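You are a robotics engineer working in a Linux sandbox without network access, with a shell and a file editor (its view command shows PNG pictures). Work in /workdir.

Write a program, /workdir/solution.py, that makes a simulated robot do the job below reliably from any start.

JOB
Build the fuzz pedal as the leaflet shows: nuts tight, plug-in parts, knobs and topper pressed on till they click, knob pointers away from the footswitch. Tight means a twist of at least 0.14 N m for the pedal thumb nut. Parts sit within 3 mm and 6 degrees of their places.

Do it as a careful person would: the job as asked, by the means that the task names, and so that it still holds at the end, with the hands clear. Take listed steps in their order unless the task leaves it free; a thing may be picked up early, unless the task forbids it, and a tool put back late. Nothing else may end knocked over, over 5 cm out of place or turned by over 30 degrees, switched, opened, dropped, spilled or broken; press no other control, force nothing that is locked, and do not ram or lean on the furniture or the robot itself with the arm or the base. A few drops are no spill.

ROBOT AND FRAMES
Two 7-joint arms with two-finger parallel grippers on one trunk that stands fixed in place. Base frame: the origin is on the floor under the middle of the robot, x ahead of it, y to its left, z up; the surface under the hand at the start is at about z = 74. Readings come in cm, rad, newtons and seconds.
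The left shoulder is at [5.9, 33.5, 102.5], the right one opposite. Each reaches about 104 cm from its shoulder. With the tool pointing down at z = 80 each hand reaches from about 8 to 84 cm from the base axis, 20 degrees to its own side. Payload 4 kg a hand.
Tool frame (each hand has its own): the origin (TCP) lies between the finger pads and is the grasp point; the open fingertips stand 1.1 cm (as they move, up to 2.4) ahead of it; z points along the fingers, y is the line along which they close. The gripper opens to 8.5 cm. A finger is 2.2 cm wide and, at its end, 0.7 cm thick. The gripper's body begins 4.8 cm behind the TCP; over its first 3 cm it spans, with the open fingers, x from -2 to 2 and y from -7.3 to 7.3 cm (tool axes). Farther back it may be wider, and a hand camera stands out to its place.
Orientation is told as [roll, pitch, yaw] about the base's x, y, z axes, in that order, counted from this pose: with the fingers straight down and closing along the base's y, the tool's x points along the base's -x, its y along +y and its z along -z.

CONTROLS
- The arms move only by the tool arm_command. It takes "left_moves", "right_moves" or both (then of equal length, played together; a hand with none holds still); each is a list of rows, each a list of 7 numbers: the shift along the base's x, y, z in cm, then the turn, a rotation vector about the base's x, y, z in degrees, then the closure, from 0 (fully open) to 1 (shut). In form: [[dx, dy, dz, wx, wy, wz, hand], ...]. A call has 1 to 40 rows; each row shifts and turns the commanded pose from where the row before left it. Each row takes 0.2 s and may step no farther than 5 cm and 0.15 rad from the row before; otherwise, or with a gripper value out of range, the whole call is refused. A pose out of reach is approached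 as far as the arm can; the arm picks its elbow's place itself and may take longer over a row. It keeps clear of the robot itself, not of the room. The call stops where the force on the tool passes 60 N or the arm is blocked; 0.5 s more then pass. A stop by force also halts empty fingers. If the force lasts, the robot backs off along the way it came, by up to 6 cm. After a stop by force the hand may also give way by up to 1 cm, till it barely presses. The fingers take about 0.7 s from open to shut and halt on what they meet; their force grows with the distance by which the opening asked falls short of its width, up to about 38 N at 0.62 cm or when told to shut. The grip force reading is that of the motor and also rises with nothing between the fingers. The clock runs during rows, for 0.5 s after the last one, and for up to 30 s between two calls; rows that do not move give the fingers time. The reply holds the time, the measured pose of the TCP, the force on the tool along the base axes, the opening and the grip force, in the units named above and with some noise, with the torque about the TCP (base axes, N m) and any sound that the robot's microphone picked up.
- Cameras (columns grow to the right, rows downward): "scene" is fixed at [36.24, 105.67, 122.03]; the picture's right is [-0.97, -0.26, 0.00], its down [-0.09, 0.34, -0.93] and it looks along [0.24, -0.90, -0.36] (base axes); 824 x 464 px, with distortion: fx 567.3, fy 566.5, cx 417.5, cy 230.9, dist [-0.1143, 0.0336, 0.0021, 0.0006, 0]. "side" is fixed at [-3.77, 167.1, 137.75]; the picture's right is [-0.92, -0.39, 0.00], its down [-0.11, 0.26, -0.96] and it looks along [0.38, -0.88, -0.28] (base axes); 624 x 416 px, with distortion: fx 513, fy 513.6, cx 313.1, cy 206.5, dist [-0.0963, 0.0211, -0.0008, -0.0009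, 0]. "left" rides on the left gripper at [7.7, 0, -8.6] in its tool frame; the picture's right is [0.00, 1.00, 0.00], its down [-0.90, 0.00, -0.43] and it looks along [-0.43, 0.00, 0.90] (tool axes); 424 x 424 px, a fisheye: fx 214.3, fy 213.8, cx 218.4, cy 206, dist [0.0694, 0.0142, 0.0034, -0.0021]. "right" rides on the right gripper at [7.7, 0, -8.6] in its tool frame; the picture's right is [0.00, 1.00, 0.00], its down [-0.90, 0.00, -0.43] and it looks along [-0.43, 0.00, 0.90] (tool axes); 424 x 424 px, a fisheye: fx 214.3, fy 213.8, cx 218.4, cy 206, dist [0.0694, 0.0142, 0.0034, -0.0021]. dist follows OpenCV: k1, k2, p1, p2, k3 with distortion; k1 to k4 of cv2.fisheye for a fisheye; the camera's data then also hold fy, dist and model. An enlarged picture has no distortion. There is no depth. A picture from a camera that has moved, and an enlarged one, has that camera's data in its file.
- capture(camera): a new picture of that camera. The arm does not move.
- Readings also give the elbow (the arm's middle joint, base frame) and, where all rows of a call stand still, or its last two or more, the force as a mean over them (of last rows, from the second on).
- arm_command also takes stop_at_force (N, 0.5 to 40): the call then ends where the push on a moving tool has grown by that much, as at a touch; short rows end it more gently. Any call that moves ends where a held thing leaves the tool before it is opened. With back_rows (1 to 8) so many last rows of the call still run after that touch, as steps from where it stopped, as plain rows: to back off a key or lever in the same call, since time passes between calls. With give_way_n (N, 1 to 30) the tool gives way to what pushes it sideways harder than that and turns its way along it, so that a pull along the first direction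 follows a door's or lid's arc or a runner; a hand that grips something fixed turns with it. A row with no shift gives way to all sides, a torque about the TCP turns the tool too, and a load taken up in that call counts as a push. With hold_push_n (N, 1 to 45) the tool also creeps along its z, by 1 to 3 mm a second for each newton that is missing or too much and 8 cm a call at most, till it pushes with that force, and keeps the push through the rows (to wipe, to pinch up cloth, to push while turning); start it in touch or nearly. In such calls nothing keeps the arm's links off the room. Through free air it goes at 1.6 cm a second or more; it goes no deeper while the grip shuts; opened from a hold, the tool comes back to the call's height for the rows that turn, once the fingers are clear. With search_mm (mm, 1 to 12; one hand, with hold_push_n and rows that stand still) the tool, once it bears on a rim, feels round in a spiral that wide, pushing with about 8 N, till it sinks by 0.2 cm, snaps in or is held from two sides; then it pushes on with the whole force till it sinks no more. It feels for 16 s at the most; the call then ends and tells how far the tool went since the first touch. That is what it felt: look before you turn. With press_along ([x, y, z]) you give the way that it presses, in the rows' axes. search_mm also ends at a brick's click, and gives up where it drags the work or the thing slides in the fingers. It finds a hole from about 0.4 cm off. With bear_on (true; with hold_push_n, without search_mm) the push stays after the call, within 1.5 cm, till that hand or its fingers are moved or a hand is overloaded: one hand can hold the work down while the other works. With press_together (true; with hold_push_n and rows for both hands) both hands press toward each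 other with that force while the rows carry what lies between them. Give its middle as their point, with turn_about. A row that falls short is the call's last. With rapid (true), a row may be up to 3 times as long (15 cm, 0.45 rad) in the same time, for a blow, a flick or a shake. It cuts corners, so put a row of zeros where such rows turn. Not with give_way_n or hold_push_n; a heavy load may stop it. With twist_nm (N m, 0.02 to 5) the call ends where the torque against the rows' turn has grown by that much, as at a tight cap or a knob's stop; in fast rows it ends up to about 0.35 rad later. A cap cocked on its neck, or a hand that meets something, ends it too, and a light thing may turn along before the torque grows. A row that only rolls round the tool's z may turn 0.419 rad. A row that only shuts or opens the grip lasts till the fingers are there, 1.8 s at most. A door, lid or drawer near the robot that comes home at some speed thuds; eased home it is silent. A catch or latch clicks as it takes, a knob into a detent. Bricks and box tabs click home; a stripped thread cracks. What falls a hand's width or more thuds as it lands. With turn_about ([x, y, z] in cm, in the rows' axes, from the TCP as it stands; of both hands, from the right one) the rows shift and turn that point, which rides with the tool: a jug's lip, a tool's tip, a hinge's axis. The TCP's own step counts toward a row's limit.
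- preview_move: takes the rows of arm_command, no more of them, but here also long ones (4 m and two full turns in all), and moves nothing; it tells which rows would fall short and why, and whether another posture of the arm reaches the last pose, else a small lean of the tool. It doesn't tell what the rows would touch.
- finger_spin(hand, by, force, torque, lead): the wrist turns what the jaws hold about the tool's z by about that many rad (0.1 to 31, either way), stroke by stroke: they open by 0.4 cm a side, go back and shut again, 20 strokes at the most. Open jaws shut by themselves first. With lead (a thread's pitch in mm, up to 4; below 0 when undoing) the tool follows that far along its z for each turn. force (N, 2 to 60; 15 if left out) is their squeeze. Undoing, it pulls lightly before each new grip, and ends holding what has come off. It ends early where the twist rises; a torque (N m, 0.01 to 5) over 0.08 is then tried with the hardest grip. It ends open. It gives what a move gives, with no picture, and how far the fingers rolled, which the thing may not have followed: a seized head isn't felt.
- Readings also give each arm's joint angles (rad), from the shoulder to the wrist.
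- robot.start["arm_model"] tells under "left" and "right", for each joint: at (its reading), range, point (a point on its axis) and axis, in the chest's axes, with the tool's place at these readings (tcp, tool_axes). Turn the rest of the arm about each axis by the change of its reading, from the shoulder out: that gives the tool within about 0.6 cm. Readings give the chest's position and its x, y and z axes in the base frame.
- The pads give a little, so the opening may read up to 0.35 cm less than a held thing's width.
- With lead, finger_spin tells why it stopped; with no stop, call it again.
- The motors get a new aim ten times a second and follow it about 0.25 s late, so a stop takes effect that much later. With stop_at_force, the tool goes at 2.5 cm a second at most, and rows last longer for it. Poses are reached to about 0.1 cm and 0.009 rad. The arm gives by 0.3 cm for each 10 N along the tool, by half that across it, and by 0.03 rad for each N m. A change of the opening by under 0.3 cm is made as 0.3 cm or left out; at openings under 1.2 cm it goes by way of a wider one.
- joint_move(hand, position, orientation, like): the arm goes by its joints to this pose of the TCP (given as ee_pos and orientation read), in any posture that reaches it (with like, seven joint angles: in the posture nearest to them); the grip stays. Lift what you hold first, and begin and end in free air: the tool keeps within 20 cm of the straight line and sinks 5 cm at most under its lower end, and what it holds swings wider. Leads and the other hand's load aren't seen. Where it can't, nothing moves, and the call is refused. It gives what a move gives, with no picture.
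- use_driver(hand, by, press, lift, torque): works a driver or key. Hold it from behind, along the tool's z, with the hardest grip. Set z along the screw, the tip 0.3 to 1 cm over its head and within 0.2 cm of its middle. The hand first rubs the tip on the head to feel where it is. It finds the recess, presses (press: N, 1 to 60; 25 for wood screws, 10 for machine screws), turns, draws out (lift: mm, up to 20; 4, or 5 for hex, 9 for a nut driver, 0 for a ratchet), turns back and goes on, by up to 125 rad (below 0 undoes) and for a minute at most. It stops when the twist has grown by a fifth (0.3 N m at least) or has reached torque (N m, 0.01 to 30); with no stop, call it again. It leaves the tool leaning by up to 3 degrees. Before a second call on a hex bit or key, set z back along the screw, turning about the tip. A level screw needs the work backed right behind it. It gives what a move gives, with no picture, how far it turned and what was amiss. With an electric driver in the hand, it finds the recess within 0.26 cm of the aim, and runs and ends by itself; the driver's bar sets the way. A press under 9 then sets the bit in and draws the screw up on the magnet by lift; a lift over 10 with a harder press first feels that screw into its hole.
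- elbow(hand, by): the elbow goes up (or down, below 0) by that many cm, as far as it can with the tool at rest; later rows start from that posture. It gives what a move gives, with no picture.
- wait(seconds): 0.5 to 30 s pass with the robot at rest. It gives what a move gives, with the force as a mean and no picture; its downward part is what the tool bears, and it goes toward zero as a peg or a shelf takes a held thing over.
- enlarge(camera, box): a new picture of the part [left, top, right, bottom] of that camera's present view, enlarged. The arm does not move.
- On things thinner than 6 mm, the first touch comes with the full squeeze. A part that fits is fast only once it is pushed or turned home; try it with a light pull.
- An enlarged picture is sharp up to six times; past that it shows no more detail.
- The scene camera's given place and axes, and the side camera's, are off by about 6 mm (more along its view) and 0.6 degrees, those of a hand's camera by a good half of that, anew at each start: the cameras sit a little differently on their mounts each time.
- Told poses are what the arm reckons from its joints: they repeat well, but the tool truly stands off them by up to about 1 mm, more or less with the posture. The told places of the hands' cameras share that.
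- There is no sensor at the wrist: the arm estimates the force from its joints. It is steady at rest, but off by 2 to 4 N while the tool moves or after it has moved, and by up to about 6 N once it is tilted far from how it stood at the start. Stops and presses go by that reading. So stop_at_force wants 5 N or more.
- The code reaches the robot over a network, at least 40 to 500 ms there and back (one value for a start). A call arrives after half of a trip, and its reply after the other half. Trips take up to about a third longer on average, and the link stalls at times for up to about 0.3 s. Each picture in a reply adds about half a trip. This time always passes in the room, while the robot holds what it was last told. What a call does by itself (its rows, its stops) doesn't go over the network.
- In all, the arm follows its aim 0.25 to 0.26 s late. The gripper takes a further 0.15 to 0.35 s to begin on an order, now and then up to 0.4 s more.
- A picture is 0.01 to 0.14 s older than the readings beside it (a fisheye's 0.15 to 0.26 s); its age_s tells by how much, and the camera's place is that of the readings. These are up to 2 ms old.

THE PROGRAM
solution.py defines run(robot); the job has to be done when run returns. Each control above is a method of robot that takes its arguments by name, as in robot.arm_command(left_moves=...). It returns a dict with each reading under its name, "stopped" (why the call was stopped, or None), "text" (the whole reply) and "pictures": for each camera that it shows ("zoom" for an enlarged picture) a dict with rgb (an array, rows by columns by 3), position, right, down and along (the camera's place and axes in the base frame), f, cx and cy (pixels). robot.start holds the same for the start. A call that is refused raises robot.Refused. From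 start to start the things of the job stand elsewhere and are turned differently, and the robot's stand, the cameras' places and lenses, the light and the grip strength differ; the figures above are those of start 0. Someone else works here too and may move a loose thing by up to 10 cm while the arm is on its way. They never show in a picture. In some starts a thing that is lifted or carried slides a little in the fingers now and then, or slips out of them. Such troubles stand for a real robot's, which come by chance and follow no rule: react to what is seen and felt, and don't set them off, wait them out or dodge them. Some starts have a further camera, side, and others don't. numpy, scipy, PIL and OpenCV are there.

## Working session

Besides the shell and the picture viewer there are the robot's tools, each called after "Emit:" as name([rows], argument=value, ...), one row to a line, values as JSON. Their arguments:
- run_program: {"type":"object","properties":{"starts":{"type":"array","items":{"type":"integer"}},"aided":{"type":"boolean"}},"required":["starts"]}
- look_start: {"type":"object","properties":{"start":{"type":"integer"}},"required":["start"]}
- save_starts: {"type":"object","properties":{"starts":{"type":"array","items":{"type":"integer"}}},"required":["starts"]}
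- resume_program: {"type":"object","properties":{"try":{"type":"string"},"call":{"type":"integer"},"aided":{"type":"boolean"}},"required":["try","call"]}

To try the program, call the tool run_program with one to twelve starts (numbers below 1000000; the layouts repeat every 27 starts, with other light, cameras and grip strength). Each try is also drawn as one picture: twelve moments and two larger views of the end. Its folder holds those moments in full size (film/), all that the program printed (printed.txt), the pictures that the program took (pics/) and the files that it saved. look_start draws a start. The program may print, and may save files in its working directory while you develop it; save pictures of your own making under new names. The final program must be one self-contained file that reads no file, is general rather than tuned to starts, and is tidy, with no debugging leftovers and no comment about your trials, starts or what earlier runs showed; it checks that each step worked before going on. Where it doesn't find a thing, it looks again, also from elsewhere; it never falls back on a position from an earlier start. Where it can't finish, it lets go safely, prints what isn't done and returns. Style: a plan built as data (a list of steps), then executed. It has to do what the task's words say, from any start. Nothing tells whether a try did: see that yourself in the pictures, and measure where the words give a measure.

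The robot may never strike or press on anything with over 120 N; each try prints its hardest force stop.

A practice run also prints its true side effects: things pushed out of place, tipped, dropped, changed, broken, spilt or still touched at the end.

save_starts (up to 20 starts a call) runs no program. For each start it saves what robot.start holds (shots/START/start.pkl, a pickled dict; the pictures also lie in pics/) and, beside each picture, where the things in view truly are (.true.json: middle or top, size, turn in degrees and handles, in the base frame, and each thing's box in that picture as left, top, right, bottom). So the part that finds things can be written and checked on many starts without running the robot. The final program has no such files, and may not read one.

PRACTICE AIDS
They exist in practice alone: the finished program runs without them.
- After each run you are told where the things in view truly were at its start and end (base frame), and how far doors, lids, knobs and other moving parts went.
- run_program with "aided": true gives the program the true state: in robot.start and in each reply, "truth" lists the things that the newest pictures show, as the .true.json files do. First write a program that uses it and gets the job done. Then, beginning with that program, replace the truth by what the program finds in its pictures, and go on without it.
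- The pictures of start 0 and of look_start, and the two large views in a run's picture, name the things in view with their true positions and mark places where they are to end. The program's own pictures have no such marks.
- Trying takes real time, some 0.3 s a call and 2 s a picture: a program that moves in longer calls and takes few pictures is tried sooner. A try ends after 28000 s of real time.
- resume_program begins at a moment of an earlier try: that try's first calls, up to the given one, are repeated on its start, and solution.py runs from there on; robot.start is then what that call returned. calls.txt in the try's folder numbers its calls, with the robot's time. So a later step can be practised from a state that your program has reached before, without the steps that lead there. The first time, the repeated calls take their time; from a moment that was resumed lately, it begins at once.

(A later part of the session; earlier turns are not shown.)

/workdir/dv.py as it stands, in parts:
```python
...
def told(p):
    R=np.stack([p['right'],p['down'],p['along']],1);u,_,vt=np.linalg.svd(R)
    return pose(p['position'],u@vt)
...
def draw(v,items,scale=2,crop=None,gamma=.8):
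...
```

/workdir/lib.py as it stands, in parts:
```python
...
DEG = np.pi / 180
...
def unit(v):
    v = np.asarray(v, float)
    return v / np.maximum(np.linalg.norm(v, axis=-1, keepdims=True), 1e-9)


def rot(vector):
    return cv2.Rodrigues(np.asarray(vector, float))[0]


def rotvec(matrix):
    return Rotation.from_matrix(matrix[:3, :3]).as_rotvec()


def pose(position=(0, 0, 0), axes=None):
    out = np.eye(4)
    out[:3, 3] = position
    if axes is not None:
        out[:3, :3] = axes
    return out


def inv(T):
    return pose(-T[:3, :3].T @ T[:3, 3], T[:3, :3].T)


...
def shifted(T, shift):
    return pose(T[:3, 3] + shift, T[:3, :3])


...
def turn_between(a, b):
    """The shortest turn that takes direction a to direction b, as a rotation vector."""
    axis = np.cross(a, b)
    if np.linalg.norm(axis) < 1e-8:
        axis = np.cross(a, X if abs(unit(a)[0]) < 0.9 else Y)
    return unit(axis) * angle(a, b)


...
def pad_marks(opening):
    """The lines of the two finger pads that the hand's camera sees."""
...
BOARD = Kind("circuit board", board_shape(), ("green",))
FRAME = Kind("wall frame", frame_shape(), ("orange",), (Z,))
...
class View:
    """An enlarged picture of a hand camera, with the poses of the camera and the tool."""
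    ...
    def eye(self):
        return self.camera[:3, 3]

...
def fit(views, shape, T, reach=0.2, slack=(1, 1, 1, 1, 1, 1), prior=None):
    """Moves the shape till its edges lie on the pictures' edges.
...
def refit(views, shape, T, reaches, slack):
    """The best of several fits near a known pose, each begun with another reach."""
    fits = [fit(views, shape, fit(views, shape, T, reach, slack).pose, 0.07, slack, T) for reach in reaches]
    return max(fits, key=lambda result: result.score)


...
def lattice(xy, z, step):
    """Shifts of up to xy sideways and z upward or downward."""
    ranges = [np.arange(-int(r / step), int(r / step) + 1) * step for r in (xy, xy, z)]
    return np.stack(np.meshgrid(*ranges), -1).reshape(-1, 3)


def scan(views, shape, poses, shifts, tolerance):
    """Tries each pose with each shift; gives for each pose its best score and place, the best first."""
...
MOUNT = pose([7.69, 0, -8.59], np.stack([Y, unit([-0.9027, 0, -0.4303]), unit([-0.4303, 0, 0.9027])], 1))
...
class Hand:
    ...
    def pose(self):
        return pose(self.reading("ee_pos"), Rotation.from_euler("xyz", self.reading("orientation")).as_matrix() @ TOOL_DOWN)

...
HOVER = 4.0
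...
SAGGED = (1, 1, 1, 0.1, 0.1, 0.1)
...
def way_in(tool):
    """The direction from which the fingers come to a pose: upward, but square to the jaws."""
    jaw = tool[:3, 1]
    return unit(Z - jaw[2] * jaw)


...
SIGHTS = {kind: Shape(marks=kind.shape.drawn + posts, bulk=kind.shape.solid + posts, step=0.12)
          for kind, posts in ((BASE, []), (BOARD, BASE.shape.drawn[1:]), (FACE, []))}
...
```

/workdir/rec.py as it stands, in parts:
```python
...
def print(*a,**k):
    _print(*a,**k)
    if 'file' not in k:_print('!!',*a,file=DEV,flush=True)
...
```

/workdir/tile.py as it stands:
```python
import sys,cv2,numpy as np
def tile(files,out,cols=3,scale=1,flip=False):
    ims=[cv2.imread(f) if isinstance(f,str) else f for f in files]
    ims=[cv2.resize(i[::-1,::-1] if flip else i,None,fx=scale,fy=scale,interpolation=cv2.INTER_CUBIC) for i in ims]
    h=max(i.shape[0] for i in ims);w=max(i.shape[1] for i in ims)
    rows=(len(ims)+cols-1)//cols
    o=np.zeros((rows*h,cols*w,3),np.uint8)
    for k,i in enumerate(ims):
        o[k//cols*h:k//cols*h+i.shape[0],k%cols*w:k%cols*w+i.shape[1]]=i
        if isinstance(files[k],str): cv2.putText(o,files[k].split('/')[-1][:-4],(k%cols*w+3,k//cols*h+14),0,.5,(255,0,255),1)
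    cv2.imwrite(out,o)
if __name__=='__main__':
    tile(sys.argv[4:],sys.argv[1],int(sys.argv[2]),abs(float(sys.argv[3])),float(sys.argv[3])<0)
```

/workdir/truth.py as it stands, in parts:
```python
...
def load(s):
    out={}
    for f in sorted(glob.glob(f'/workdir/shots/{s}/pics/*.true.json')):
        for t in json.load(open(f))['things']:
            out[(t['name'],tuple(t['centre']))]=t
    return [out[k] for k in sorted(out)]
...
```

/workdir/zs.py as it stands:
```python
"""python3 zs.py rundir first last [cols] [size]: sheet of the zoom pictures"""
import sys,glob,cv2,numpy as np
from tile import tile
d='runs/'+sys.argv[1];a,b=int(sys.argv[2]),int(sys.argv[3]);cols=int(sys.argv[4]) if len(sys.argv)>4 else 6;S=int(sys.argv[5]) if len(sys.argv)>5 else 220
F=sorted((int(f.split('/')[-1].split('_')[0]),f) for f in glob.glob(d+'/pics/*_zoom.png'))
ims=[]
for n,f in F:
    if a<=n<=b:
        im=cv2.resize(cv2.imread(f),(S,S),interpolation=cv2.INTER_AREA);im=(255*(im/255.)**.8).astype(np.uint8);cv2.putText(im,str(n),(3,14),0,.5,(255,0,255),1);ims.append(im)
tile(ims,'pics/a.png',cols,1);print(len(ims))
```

View /workdir/pics/a.png

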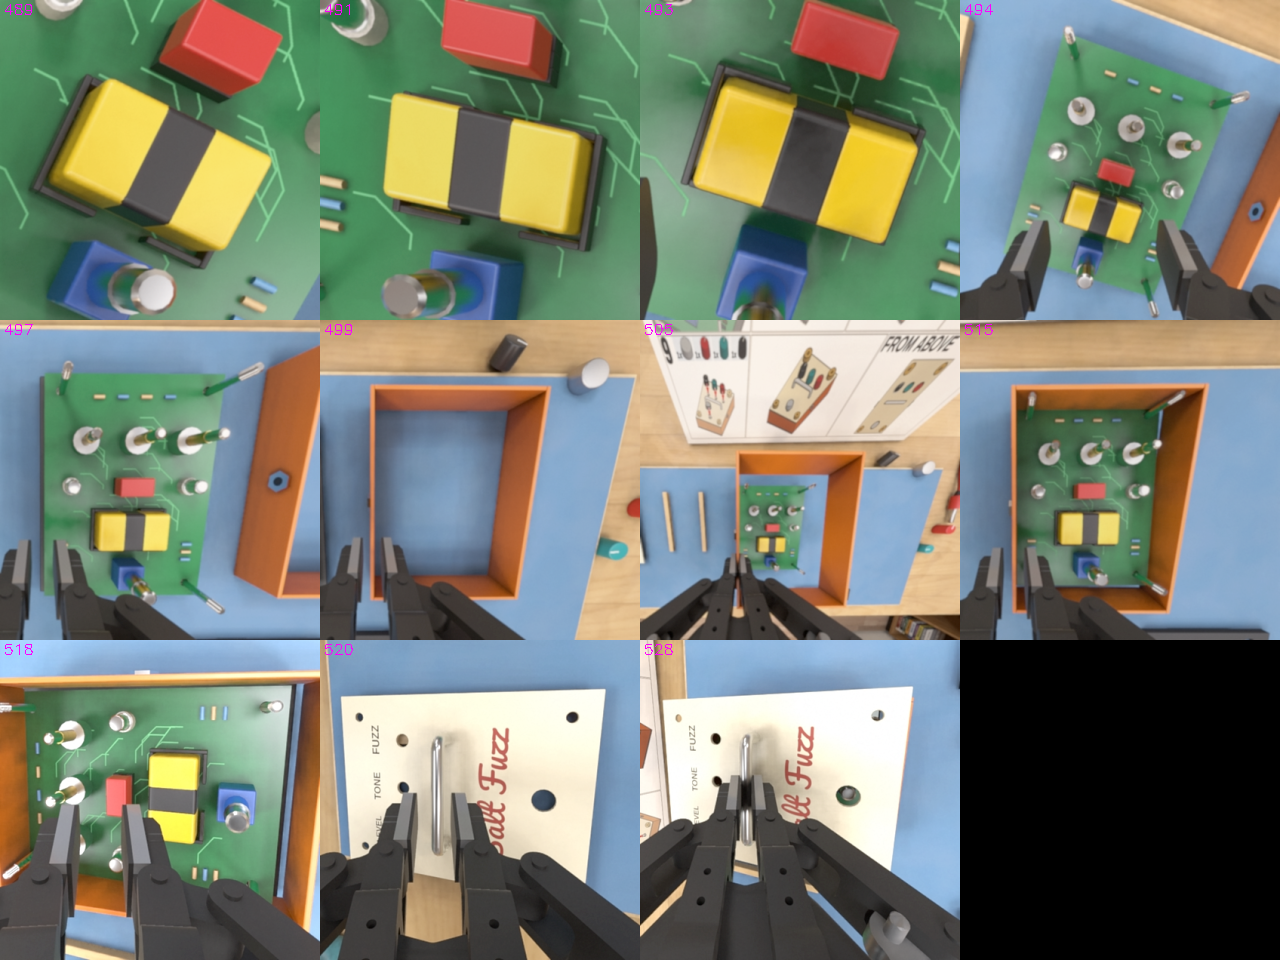

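```bash
cd /workdir && cat > zv.py <<'E'
"""views of a final-build run, from its pics"""
from dv import *
import json
def zview(d,n,opening=8.53,mount=MOUNT):
    f=f'runs/{d}/pics/{n:03d}_zoom';p=json.load(open(f+'.json'));p['rgb']=cv2.imread(f+'.png')[...,::-1].copy()
    tool=told(p)@inv(MOUNT);return View(p,tool@mount,tool,opening)
def mount_of(d,ns):
    views=[zview(d,n,w) for n,w in zip(ns,(1.8,8.53))];toward=unit(MOUNT[:3,3])
    for v in views:v.camera,v.screens=MOUNT,[]
    pads=[pad_marks(v.opening) for v in views]
    depths=[pose(d*toward) for d in np.arange(-1.4,1.4,.08)]
    start=scan(views,pads,depths,lattice(1.1,0,.04)@rot(turn_between(Z,toward)).T,.05)[0][1]
    r=max((fit(views,pads,shifted(start,d*Z),.12,(.5,.5,.5,.012,.012,.012),np.eye(4)) for d in np.arange(-.6,.61,.15)),key=lambda e:e.score)
    print('mount',r.score,r.pose[:3,3],rotvec(r.pose)/DEG);return inv(r.pose)@MOUNT
def show(name,r):print(name,'%.2f'%r.score,r.points,r.pose[:3,3],(rotvec(r.pose)/DEG).round(2))
E
cat > t71.py <<'E'
from zv import *
d='033_start202';M=mount_of(d,(14,18))
v=zview(d,497,1.9,M);P=pose([72.85,-12.55,76.2]);rp=refit([v],SIGHTS[BOARD],P,(.2,.4,.7),(.5,.5,.1,.004,.004,.1));show('pedal',rp)
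v1=zview(d,499,1.9,M);F=pose([73.5,-30,75.1]);rf=refit([v1],FRAME.shape,F,(.25,.5,.8),(1,1,.5,.05,.05,.1));show('frame',rf);print('tool',v1.tool[:3,3],v1.tool[:3,2])
v2=zview(d,505,.2,M);print('tool',v2.tool[:3,3],v2.tool[:3,2])
held=inv(shifted(v1.tool,-HOVER*way_in(v1.tool)))@rf.pose
T0=v2.tool@held;print('expected',T0[:3,3],rotvec(T0)/DEG)
ims=[draw(v,[(SIGHTS[BOARD],rp.pose)],1.5),draw(v1,[(FRAME.shape,rf.pose)],1.5)]
for reach in(.25,.5,.8):
    r=refit([v2],FRAME.shape,T0,(reach,),SAGGED);show('load',r)
r=refit([v2],FRAME.shape,T0,(.25,.5,.8),SAGGED);ims.append(draw(v2,[(FRAME.shape,r.pose)],1.5))
v3=zview(d,515,1.25,M)
r=refit([v3],FRAME.shape,P,(.2,.4,.7),(.4,.4,.1,.01,.01,.05));show('seat',r);print(v3.tool[:3,3])
r=refit([v3],FRAME.shape,P,(.2,.4,.7,1),(1,1,1,.1,.1,.1));show('seat loose',r);ims.append(draw(v3,[(FRAME.shape,r.pose)],1.5))
tile(ims,'pics/a.png',2,1)
E
python3 t71.py
```

```text
mount 0.8932476196462398 [-0.008 -0.023  0.043] [ 0.475 -0.109  0.132]
pedal 0.75 718 [ 72.586 -12.43   76.181] [ 0.01 -0.05  0.05]
frame 0.87 369 [ 73.544 -30.005  74.984] [-0.31 -0.29  0.07]
tool [ 69.907 -23.624  83.407] [ 0.262 -0.002 -0.965]
tool [68.859 -6.146 87.286] [ 0.262 -0.005 -0.965]
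expected [ 72.475 -12.538  82.876] [-0.424 -0.305 -0.134]
load 0.41 325 [ 72.649 -12.583  82.701] [-1.59 -0.63  0.28]
load 0.40 343 [ 72.624 -12.612  82.724] [-0.63 -1.12  0.91]
load 0.61 322 [ 72.764 -12.623  82.334] [-1.05  4.01 -0.39]
seat 0.43 404 [ 72.5   -12.625  76.202] [-0.03  0.12 -0.1 ]
[67.871 -6.284 85.518]
seat loose 0.77 368 [ 72.02  -12.685  76.592] [-1.08 -4.88 -0.38]
```

View /workdir/pics/a.png

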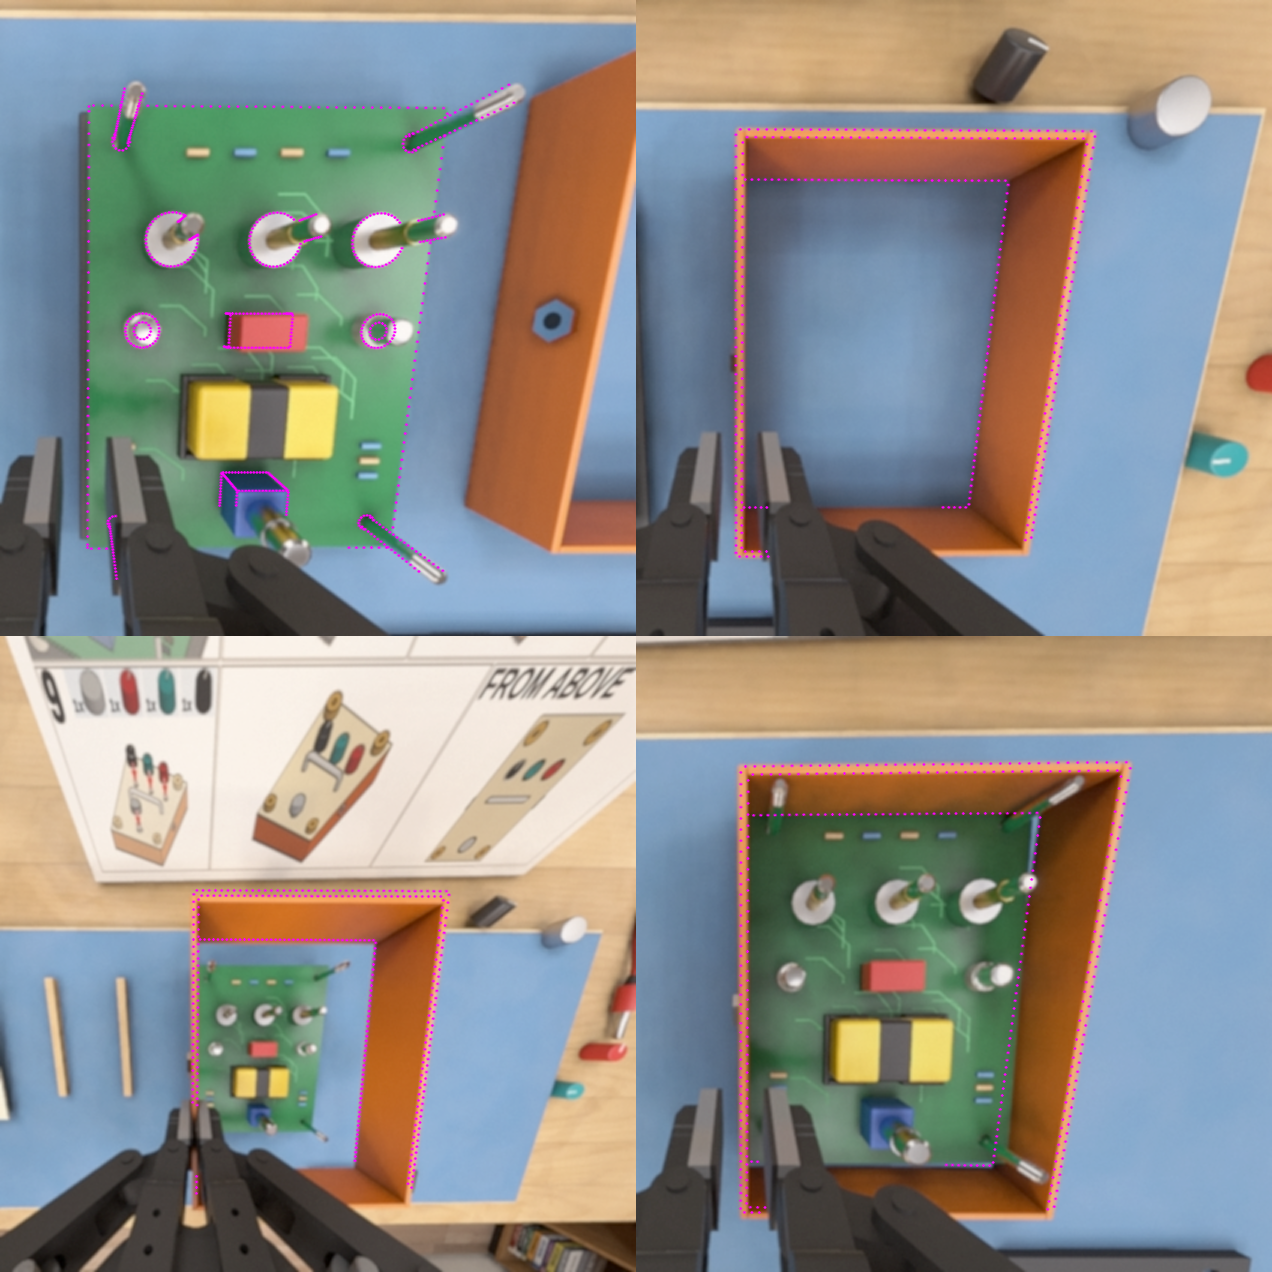

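```bash
cd /workdir && python3 zs.py 033_start202 528 730 6 213; cp pics/a.png pics/b.png; cat runs/033_start211/calls.txt | awk '$4=="finger_spin"' | tr '\n' ';'; ls runs/033_start211/pics | grep png | tail -n +180 | tr '\n' ' ' | sed 's/_zoom.png//g'
```

```text
25
575 1314.4 s finger_spin;576 1385.6 s finger_spin;577 1432.2 s finger_spin;830 2128.7 s finger_spin;831 2199.3 s finger_spin;832 2251.2 s finger_spin;1083 2901.5 s finger_spin;1085 2919.1 s finger_spin;1372 3671.1 s finger_spin;1373 3741.4 s finger_spin;1374 3779.5 s finger_spin;1306 1308 130 1310 1313 1315 1318 1320 1322 1325 1327 1329 132 1332 1334 1336 1339 1341 1343 1345 1347 1349 134 1351 1353 1355 1357 1359 1362 1365 1367 1369 1371 1373 1375 1378 1380 1382 1384 1386 1388 138 1391 1393 1395 1397 1399 1401 1404 1406 1408 140 1411 1413 1415 1418 1420 1422 1424 1426 1428 142 1431 1438 1439 1441 1442 1455 1457 1459 1461 1463 1465 1467 146 1470 1472 1474 1476 1478 1480 1482 1484 1486 1488 148 1490 1492 1494 1496 1498 1500 1502 1505 1507 1509 150 1512 1514 1516 1518 1520 1522 1525 1527 1529 1531 1533 1535 1538 1540 1542 1546 1548 154 1550 1553 1555 1558 1560 1562 1565 1567 1569 156 1571 1573 1575 1578 1580 1582 1585 1587 1589 158 1591 1593 1595 1598 1600 1602 1605 1607 1609 1612 1614 1616 1618 1620 1622 1624 1626 1628 162 1632 1634 1636 1638 1640 1642 1645 1647 1649 164 1652 1654 1656 1659 1661 1663 1666 1668 166 1670 1673 1675 1677 1679 1681 1683 1686 1688 168 1690 1692 1694 1696 1698 1701 1703 1705 1708 170 1710 1712 1714 1716 1718 1720 1724 1726 1728 1731 1733 1735 1738 173 1740 1742 1744 1746 1748 1751 1753 1755 1757 1759 1761 1764 1766 1768 176 1771 1773 1776 1778 1780 1783 1785 1787 1789 178 1791 1793 1796 1798 1800 1803 1805 1807 1809 180 1811 1813 1816 1818 1820 1823 1825 1827 1829 1831 1833 1836 1838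 183 1840 1842 1844 1846 1849 1851 1853 1855 1857 1859 1862 1864 1866 1868 1870 1872 1875 1877 1879 1881 1883 1885 190 191 192 201 203 211 212 213 224 226 234 235 236 246 248 255 256 257 266 268 270 278 287 290 297 303 305 308 310 312 320 321 322 337 340 342 343 345 347 349 351 353 356 358 360 362 364 367 369 371 373 377 379 381 383 391 397 399 401 403 405 414 415 416 429 432 434 435 438 444 450 453 455 457 459 467 468 469 484 486 488 489 491 497 498 499 515 517 519 520 523 526 533 543 546 548 556 566 568 578 580 583 585 587 589 591 593 595 598 600 602 604 607 609 611 615 621 622 624 625 639 643 653 655 657 660 662 664 666 668 670 673 675 677 679 682 685 687 690 692 694 696 698 700 702 704 707 709 712 714 716 719 721 723 726 728 730 732 734 736 738 740 743 746 748 750 753 755 757 760 762 765 767 769 772 774 776 778 781 783 786 788 790 793 795 797 799 801 803 805 807 809 811 813 815 817 820 822 824 826 828 831 833 835 838 840 842 845 847 849 852 854 857 860 862 864 866 868 870 872 874 876 878 885 886 888 889 903 905 907 909 911 913 915 917 919 922 924 926 928 931 933 935 938 940 942 944 947 949 952 954 956 958 960 962 965 967 969 971 973 975 977 979 981 983 985 987 989 993 995 997 
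```

View /workdir/pics/b.png

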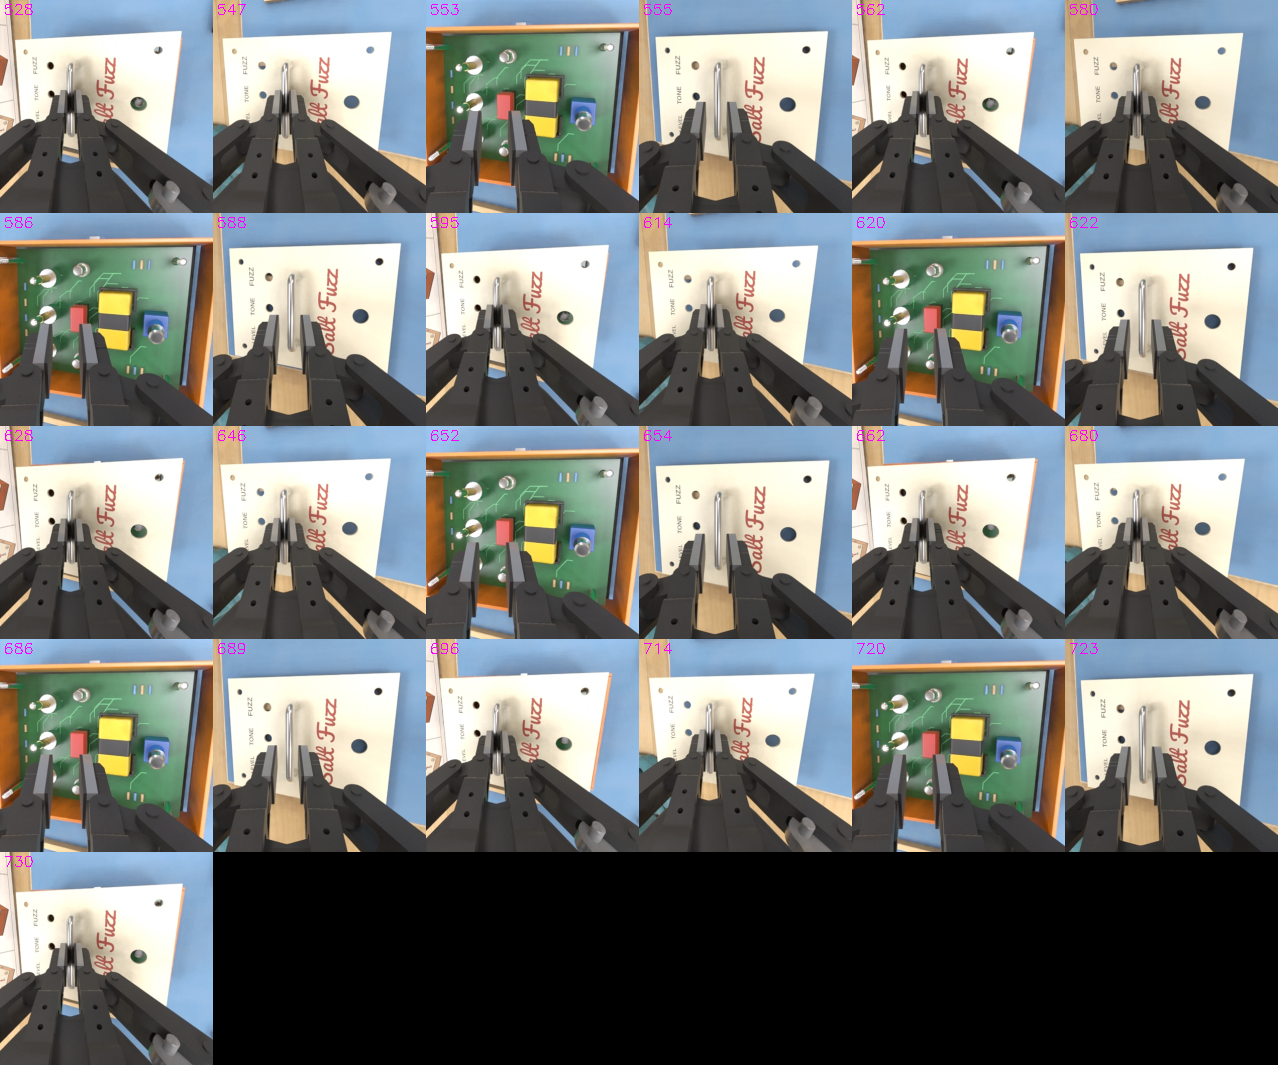

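```bash
cd /workdir && python3 zs.py 033_start211 595 740 10 128; cp pics/a.png pics/b.png; python3 zs.py 033_start211 1115 1200 8 160; awk '$1>1060 && $1<1130' runs/033_start211/calls.txt | tr '\n' ';' | sed 's/ s arm_command/a/g; s/ s enlarge/E/g'
```

```text
55
29
1061 2834.1E;1062 2837.1a;1063 2837.3E;1064 2841.6a;1065 2845.2a;1066 2845.5E;1067 2849.4a;1068 2849.7E;1069 2852.6a;1070 2852.9E;1071 2858.0a;1072 2858.3E;1073 2861.7a;1074 2861.9E;1075 2864.9a;1076 2865.3E;1077 2875.4a;1078 2875.7E;1079 2877.9a;1080 2879.9a;1081 2881.8a;1082 2883.4a;1083 2901.5 s finger_spin;1084 2902.9a;1085 2919.1 s finger_spin;1086 2920.6a;1087 2921.9a;1088 2923.5a;1089 2923.8E;1090 2932.7a;1091 2933.0E;1092 2935.4a;1093 2937.4a;1094 2939.2a;1095 2940.6a;1096 2946.9a;1097 2949.5a;1098 2950.9a;1099 2952.3a;1100 2953.5a;1101 2953.8E;1102 2964.1a;1103 2964.5E;1104 2966.7a;1105 2968.7a;1106 2970.4a;1107 2972.0a;1108 2973.4a;1109 2977.3a;1110 2977.6E;1111 2978.1E;1112 2980.5a;1113 2980.8E;1114 2981.3E;1115 2985.8a;1116 2986.1E;1117 2987.5a;1118 2989.2a;1119 2990.6a;1120 2992.0a;1121 2996.2a;1122 2996.5E;1123 2999.6a;1124 2999.9E;1125 3002.9a;1126 3003.2E;1127 3007.3a;1128 3007.6E;1129 3010.7a;
```

View /workdir/pics/b.png

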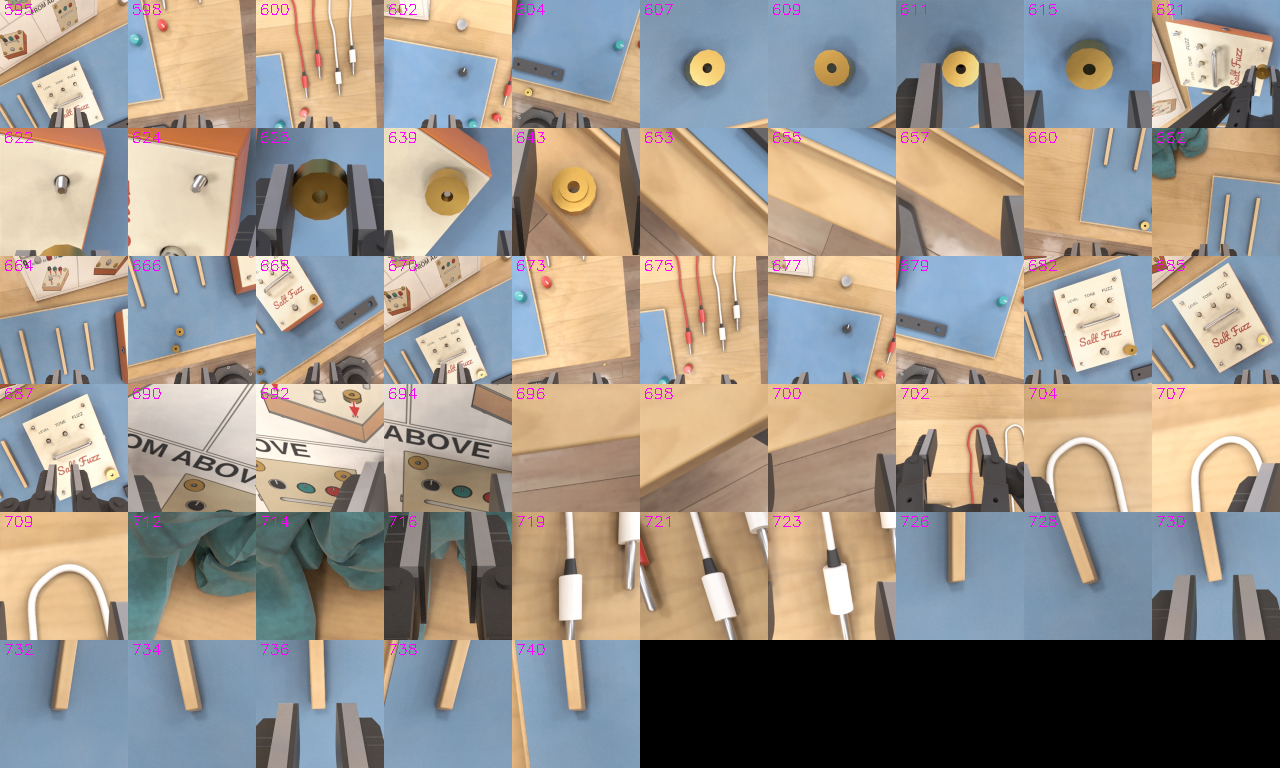

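View /workdir/pics/a.png

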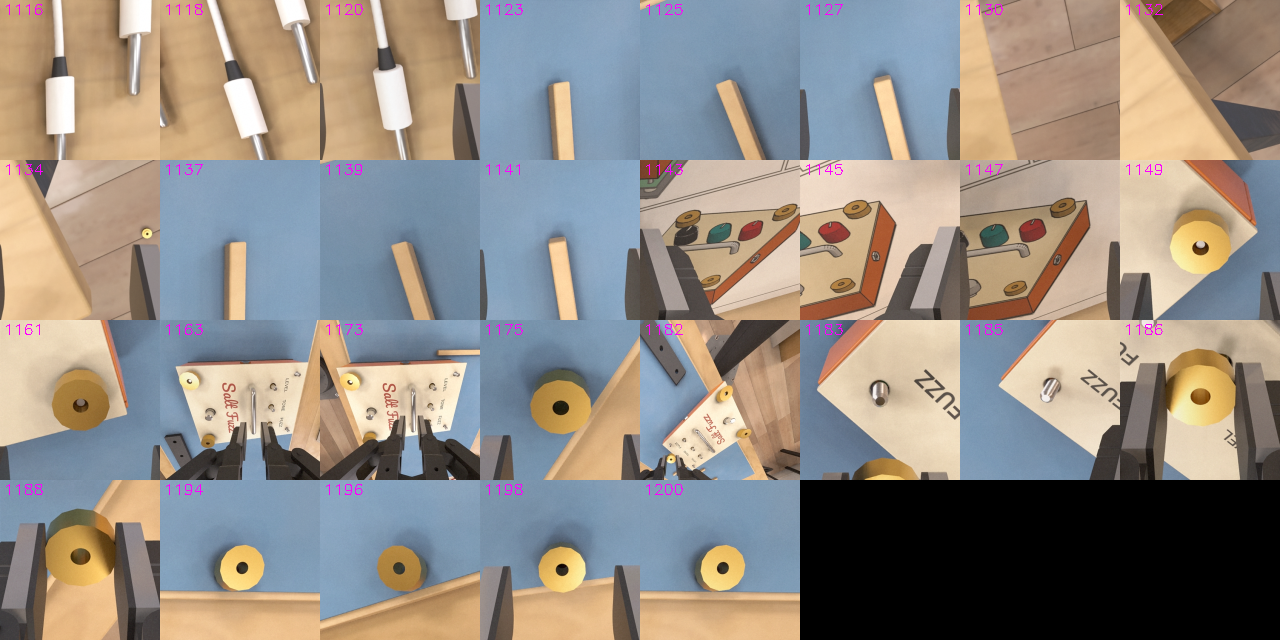

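```bash
cd /workdir && cat src/p50_grasps.py
```

```text
# ---------------------------------------------------------------------------- how to hold a part

AZIMUTHS = np.arange(24) * 15 * DEG
TILTS = np.arange(-55, 56, 5) * DEG
STEEPEST = 58 * DEG
CLEARANCE = 0.08
HOVER = 4.0

# A transistor that stands on its head is set down at such a slope that it topples onto its side.
TOPPLING = 0.5

# Where the middle of a grip may lie on the pad: across it, and inward from its tip.
ON_PAD = np.array(list(itertools.product(np.arange(-6, 7) * 0.15, np.arange(-4, 8) * 0.15)))


@dataclass(eq=False)
class Grip:
    """A way to pinch a part, in its own axes: the patch is where the pads may touch, around the middle."""
    middle: np.ndarray
    jaw: np.ndarray
    width: float
    patch: np.ndarray
    size: float
    cost: float = 0.0
    rough: bool = False


def flat_grip(middle, jaw, width, first, second, cost=0.0):
    """A grip on two flat faces that reach as far as the vectors first and second."""
    steps = np.linspace(-0.9, 0.9, 9)
    patch = np.array([a * first + b * second for a in steps for b in steps])
    size = 2.4 * np.sqrt(np.linalg.norm(first) * np.linalg.norm(second))
    return Grip(np.array(middle, float), jaw, width, patch, size, cost)


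def grips(kind, T):
    """The ways to pinch a part that lies in the pose T."""
    if kind.round:
        width, low, high = BARRELS[kind]
        line, upward = np.linspace(low - high, high - low, 21)[:, None] / 2 * Z, T[2, :3]
        if abs(upward[2]) > 0.995:
            jaws = [unit(flat(heading(azimuth) @ T[:3, :3])) for azimuth in AZIMUTHS[:12]]
        else:
            jaws = [rot(roll * DEG * Z) @ unit(np.cross(Z, upward)) for roll in (0, -15, 15, -30, 30)]
        found = [Grip((low + high) / 2 * Z, jaw, width, line, high - low) for jaw in jaws]
        ends = kind.hull[:, 2]
        return found + [flat_grip((ends.max() + ends.min()) / 2 * Z, Z, np.ptp(ends), 0.3 * width * X, 0.3 * width * Y, 1.0)]
    if kind is MODULE:
        return [flat_grip(0 * Z, Y, 2.2, 0.6 * X, 0.65 * Z), flat_grip(0 * Z, X, 1.2, 1.1 * Y, 0.65 * Z),
                flat_grip(-0.25 * Z, Z, 1.8, 0.8 * Y, 0.2 * X, 1.0)]
    if kind is BATTERY:
        return [flat_grip(0 * Z, Y, 4.8, 1.3 * X, 0.85 * Z), flat_grip(0 * Z, X, 2.6, 1.3 * Y, 0.85 * Z),
                flat_grip(0 * Z, Z, 1.7, 1.3 * Y, 1.3 * X)]
    tipped = Thing(kind, T).tipped
    if kind is BOARD:
        sides = [(Y, X)] + [(X, Y)] * tipped
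        return [flat_grip((*FOOTSWITCH, BOARD_TOP + 0.9), jaw, 1.8, 0.9 * across, 0.9 * Z) for jaw, across in sides]
    if kind is FRAME:
        ends = [flat_grip((x, y, 3.2), X, 0.25, 1.0 * Y, 0.8 * Z, 1.0) for x in (-8.375, 8.375) for y in (-2, 0, 2)]
        return [flat_grip((x, y, 3.2), Y, 0.25, 1.0 * X, 0.8 * Z, abs(x) / 8)
                for x in (-4, -3, 0, 3, 4) for y in (-6.375, 6.375)] + ends * tipped
    return [flat_grip((0.5, 0, FACE_TOP + 2.05), rot(roll * DEG * Y) @ X, 0.7, 0.9 * Y, rot(roll * DEG * Y) @ (0.8 * Z), abs(roll) / 40)
            for roll in (0, -10, 10, -20, 20, -30, 30)]


def rough_grips(kind, T):
    """Level pinches from all sides, for a part that is hemmed in; it turns as the fingers shut."""
    found, points = [], kind.hull
    for azimuth in AZIMUTHS[:12]:
        jaw, across = heading(azimuth) @ T[:3, :3], heading(azimuth + np.pi / 2) @ T[:3, :3]
        middle = jaw * ((points @ jaw).max() + (points @ jaw).min()) / 2
        found.append(flat_grip(middle, jaw, np.ptp(points @ jaw), 0.4 * across, 0.4 * T[2, :3], 3.0))
        found[-1].rough = True
    return found


def pad_places(width):
    return np.stack([ON_PAD[:, 0], 0 * ON_PAD[:, 0], tip_of(width) - ON_PAD[:, 1]], 1)


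def looseness(grip, held_axes):
    """For each place on the pad, a cost for how little of the grip's patch the pad covers."""
    patch = grip.patch @ held_axes.T
    inside = np.minimum(PAD_HALF - 0.05 - abs(patch[:, 0] + ON_PAD[:, :1]), ON_PAD[:, 1:] - patch[:, 2])
    shares = np.array([(inside > 0).mean(1), np.clip(inside / 0.3, 0, 1).mean(1)])
    touched, covered = grip.size * (shares if np.ptp(grip.patch[:, :2]) == 0 else np.sqrt(shares))
    cost = 8 * np.maximum(0, 1 - covered / min(grip.size, 2.4)) ** 2 + 0.5 * ON_PAD[:, 0] ** 2 + grip.cost
    return np.where(touched > 0.42, cost, np.inf)


@cache
def gripper_points(width, opening, shut_too):
    """Points on the fingers as they shut from opening to width, and points on the rest of the gripper."""
    boxes, reach = gripper_boxes(opening), tip_of(width) - tip_of(opening)
    tips = [boxes[k].skin(0.3) + reach * Z for k in (7, 8, 12, 13)] + [gripper_boxes(width)[k].skin(0.3) for k in (7, 12) if shut_too]
    rest = [box.skin(1.1 if box.ends[0, 2] > -14 else 2.5) for k, box in enumerate(boxes) if k not in (7, 8, 12, 13)]
    return np.concatenate(tips), np.concatenate(rest)


@dataclass
class Move:
    """A part's way from one pose to another in one grasp; held is its pose in the tool's frame."""
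    cost: float
    hand: Hand
    grip: Grip
    held: np.ndarray
    opening: float
    target: np.ndarray


class Planner:
    """Chooses the hand, the grasp and, if one grasp will not do, a place to set the part down in between."""

    def __init__(self, bench, thing, obstacles=None):
        self.bench, self.thing, self.kind = bench, thing, thing.kind
        if obstacles is None:
            obstacles = [t for t in bench.things if t is not thing] + (self.bulk_of(thing) if self.kind in PLATES else [])
        self.chart = bench.heights(obstacles)
        self.charts = [cv2.dilate(self.chart, disc(margin)).ravel() for margin in (0.1, 0.3, 0.8)]
        self.sites = {}

    @staticmethod
    def bulk_of(thing):
        """A big part as an obstacle to the fingers that take it; they may reach under the face plate's handle."""
        solids = [s for s in thing.kind.shape.solid if thing.kind is not FACE or not isinstance(s, Box) or s.ends[0, 2] < FACE_TOP]
        return [Thing(Kind("bulk", Shape(bulk=solids), ()), thing.pose)]

    def room(self, points, axes, origins, chart):
        """For each origin of the tool, how far the lowest of the points stays over a chart."""
        points = points @ axes.T
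        points = points[points[:, 2] < self.bench.table + 14 - origins[:, 2].min()]
        if not len(points):
            return np.full(len(origins), 9.0)
        index = (np.round(points[:, :2] / CELL).astype(np.int32) @ [EXTENT[1], 1])[:, None] + np.ravel_multi_index(cells(origins), EXTENT)
        return (points[:, 2:].astype(np.float32) - chart.take(index, mode="clip")).min(0) + origins[:, 2]

    def site(self, middle, axes, width, opening):
        """For each hand and place on the pad, the cost of having the tool there with the given axes."""
        key = (np.round(middle, 1).tobytes(), np.round(axes * 50).astype(int).tobytes(), width, opening)
        if key not in self.sites:
            self.sites[key] = None
            tool = pose(middle - axes @ [0, 0, tip_of(width)], axes)
            strains = np.array([max(hand.strain(shifted(tool, z * Z)) for z in (0, HOVER)) for hand in self.bench.rig.hands])
            if strains.min() < np.inf:
                origins = middle - pad_places(width) @ axes.T
                tips, rest = gripper_points(width, opening, self.kind not in PLATES)
                tight, wide = (self.room(tips, axes, origins, chart) for chart in self.charts[:2])
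                body = np.repeat(self.room(rest, axes, origins[1::3], self.charts[2]), 3)
                cost = 1.5 * (wide < CLEARANCE) + 4 * np.maximum(0, 0.2 - tight) + np.maximum(0, 1.2 - body)
                cost = np.where((tight > CLEARANCE) & (body > 0.3), cost + (angle(axes[:, 2], -Z) / STEEPEST) ** 2, np.inf)
                if cost.min() < np.inf:
                    self.sites[key] = 1.5 * strains[:, None] + cost
        return self.sites[key]

    def picks(self, T, ways=None):
        """The grasps of the part in the pose T: grip, the part's axes in the tool, opening, costs."""
        found = []
        for grip in ways or grips(self.kind, T):
            for sign, tilt in itertools.product((1, -1), TILTS):
                jaw = sign * T[:3, :3] @ grip.jaw
                ahead = unit(jaw[2] * jaw - Z)
                axes = np.stack([np.cross(jaw, ahead), jaw, ahead], 1) @ rot(-tilt * Y)
                if abs(jaw[2]) > 0.55 or -axes[2, 2] < np.cos(STEEPEST):
                    continue
                for spare, worry in ((1.0, 0.0), (0.6, 1.0)):
                    opening = max(grip.width + spare, 1.25)
                    costs = self.site(at(T, grip.middle), axes, grip.width, opening)
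                    if costs is not None:
                        costs = costs + looseness(grip, axes.T @ T[:3, :3]) + worry + 3 * abs(jaw[2]) * (self.kind is not FACE)
                        if costs.min() < np.inf:
                            found.append((grip, axes.T @ T[:3, :3], opening, costs))
        return sorted(found, key=lambda pick: pick[3].min())

    def transfer(self, picks, targets, leaning=None):
        """The cheapest move that takes one of the picks to one of the target poses, or None.

        leaning gives the cost of the tool's axes at the target.
        """
        best, turns = None, np.array([T[:3, :3] for T in targets])
        for grip, held_axes, opening, pick_costs in picks:
            if best and pick_costs.min() >= best.cost:
                break
            tools = turns @ held_axes.T
            for k in np.flatnonzero((-tools[:, 2, 2] > np.cos(STEEPEST)) & (abs(tools[:, 2, 1]) < 0.55)):
                extra = leaning(tools[k]) if leaning else 0.0
                if extra + pick_costs.min() >= (best.cost if best else np.inf):
                    continue
                costs = self.site(at(targets[k], grip.middle), tools[k], grip.width, max(grip.width + 0.6, 1.25))
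                if costs is not None:
                    costs = costs + pick_costs + extra
                    hand, place = np.unravel_index(costs.argmin(), costs.shape)
                    if costs.min() < (best.cost if best else np.inf):
                        held = pose(pad_places(grip.width)[place] - held_axes @ grip.middle, held_axes)
                        best = Move(float(costs.min()), self.bench.rig.hands[hand], grip, held, opening, targets[k])
        return best

    def free_spots(self, keep_out=None):
        """For each hand, the handiest place on the mat with room around it."""
        blocked = abs(self.chart - self.bench.mat.place[2]) > 0.1
        room = cv2.distanceTransform((~blocked).astype(np.uint8), cv2.DIST_L2, 3) * CELL
        if keep_out is not None:
            room[keep_out] = 0
        places = np.argwhere(room[::5, ::5] > self.kind.shape.radius + 1.2) * 5
        points = np.column_stack([places * CELL + CORNER, np.full(len(places), self.bench.mat.place[2])])
        spots = []
        for hand in self.bench.rig.hands if len(places) else []:
            distance = np.linalg.norm(flat(hand.shoulder) - points * [1, 1, 0], axis=1)
            worth = np.minimum(room[tuple(places.T)], 5.5) - 0.2 * abs(distance - 54) - 0.01 * np.linalg.norm(points - self.thing.place, axis=1)
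            spots.append(points[worth.argmax()])
        return spots

    def resting(self, spot, upward):
        """The poses, one for each azimuth, of the part on a spot with the given direction of its own upward."""
        axes = rot(turn_between(upward, Z))
        height = 0.15 - (self.kind.shape.skin @ axes.T)[:, 2].min()
        return [pose(spot + height * Z, rot(azimuth * Z) @ axes) for azimuth in AZIMUTHS]

    def sides(self, picks):
        """The directions in the part that may point up when it is set down."""
        if not self.kind.round:
            return [X, -X] if self.kind is MODULE else [Z, -Z]
        across = [unit(flat(self.thing.pose[2, :3]))] * bool(abs(self.thing.pose[2, 2]) < 0.95)
        for grip, held_axes, _, _ in picks:
            side = -unit(flat(held_axes[2]))
            if abs(grip.jaw[2]) < 0.5 and abs(held_axes[2, 2]) < 0.77 and len(across) < 3 and all(side @ other < 0.8 for other in across):
                across.append(side)
        if self.kind is TRANSISTOR:
            return across + [unit(side - TOPPLING * Z) for side in across if self.thing.pose[2, 2] < -0.7]
        return [Z] + [-Z] * bool(self.kind.same) + across

    def route(self, seats, leaning, keep_out=None):
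        """The next move toward one of the seats, and whether it ends there."""
        picks = self.picks(self.thing.pose)
        direct = self.transfer(picks, seats, leaning) if self.thing.aligned and seats else None
        if direct and direct.cost < 7 or self.kind in PLATES:
            return direct, True
        best, best_cost, spots = direct, direct.cost if direct else np.inf, self.free_spots(keep_out)
        for spot, upward in itertools.product(spots, self.sides(picks)):
            poses = self.resting(spot, upward)
            all_alike = self.kind.round and self.kind not in KNOBS and abs(upward[2]) > 0.99
            for targets in [poses] if all_alike else [[T] for T in poses]:
                move = self.transfer(picks, targets)
                if move and 3 + 0.6 * move.cost < best_cost:
                    cost = 2 + 0.6 * move.cost + self.onward(move.target, spot, seats, leaning)
                    if cost < best_cost:
                        best, best_cost = move, cost
        if best is None:
            picks = self.picks(self.thing.pose, rough_grips(self.kind, self.thing.pose))
            places = [T for spot in spots for T in self.resting(spot, self.thing.pose[2, :3])]
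            return self.transfer(picks, places) if places else None, False
        return best, best is direct

    def onward(self, T, spot, seats, leaning):
        """Roughly what it costs to get the part from a pose between moves to its seat."""
        T = shifted(T, -0.15 * Z)
        upright = self.kind.round and abs(T[2, 2]) > 0.99
        if not seats or upright and not self.thing.aligned:
            return 1.0 if upright else 3.0
        picks = self.picks(T, None if upright else grips(self.kind, T)[:1 if self.kind.round else 2])
        move = self.transfer(picks, seats, leaning) if self.kind not in KNOBS or upright else None
        if move or upright:
            return move.cost if move else 12.0
        if self.kind in PRONGS:
            return 15.0
        move = self.transfer(picks, self.resting(spot, Z))
        return 4 + 0.6 * move.cost if move else np.inf


def seat_poses(kind, T):
    """The poses in which a part counts as being in the pose T."""
    alike = [T] + [T @ pose(axes=rot(np.pi * axis)) for axis in kind.same]
    if kind.round and kind not in KNOBS:
        alike = [pose(A[:3, 3], rot(azimuth * Z) @ np.diag([1, 1, 1] if A[2, 2] > 0 else [1, -1, -1])) for A in alike for azimuth in AZIMUTHS]
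    return alike


def in_good_view(axes):
    """The cost of the tool's axes at a seat: the camera should look down on it."""
    return 2 * max(0.0, 0.25 - axes[2, 0]) + 10 * max(0.0, -0.2 - axes[2, 0])


def straight_down(axes):
    return 0.0 if -axes[2, 2] > 0.9995 else np.inf
```

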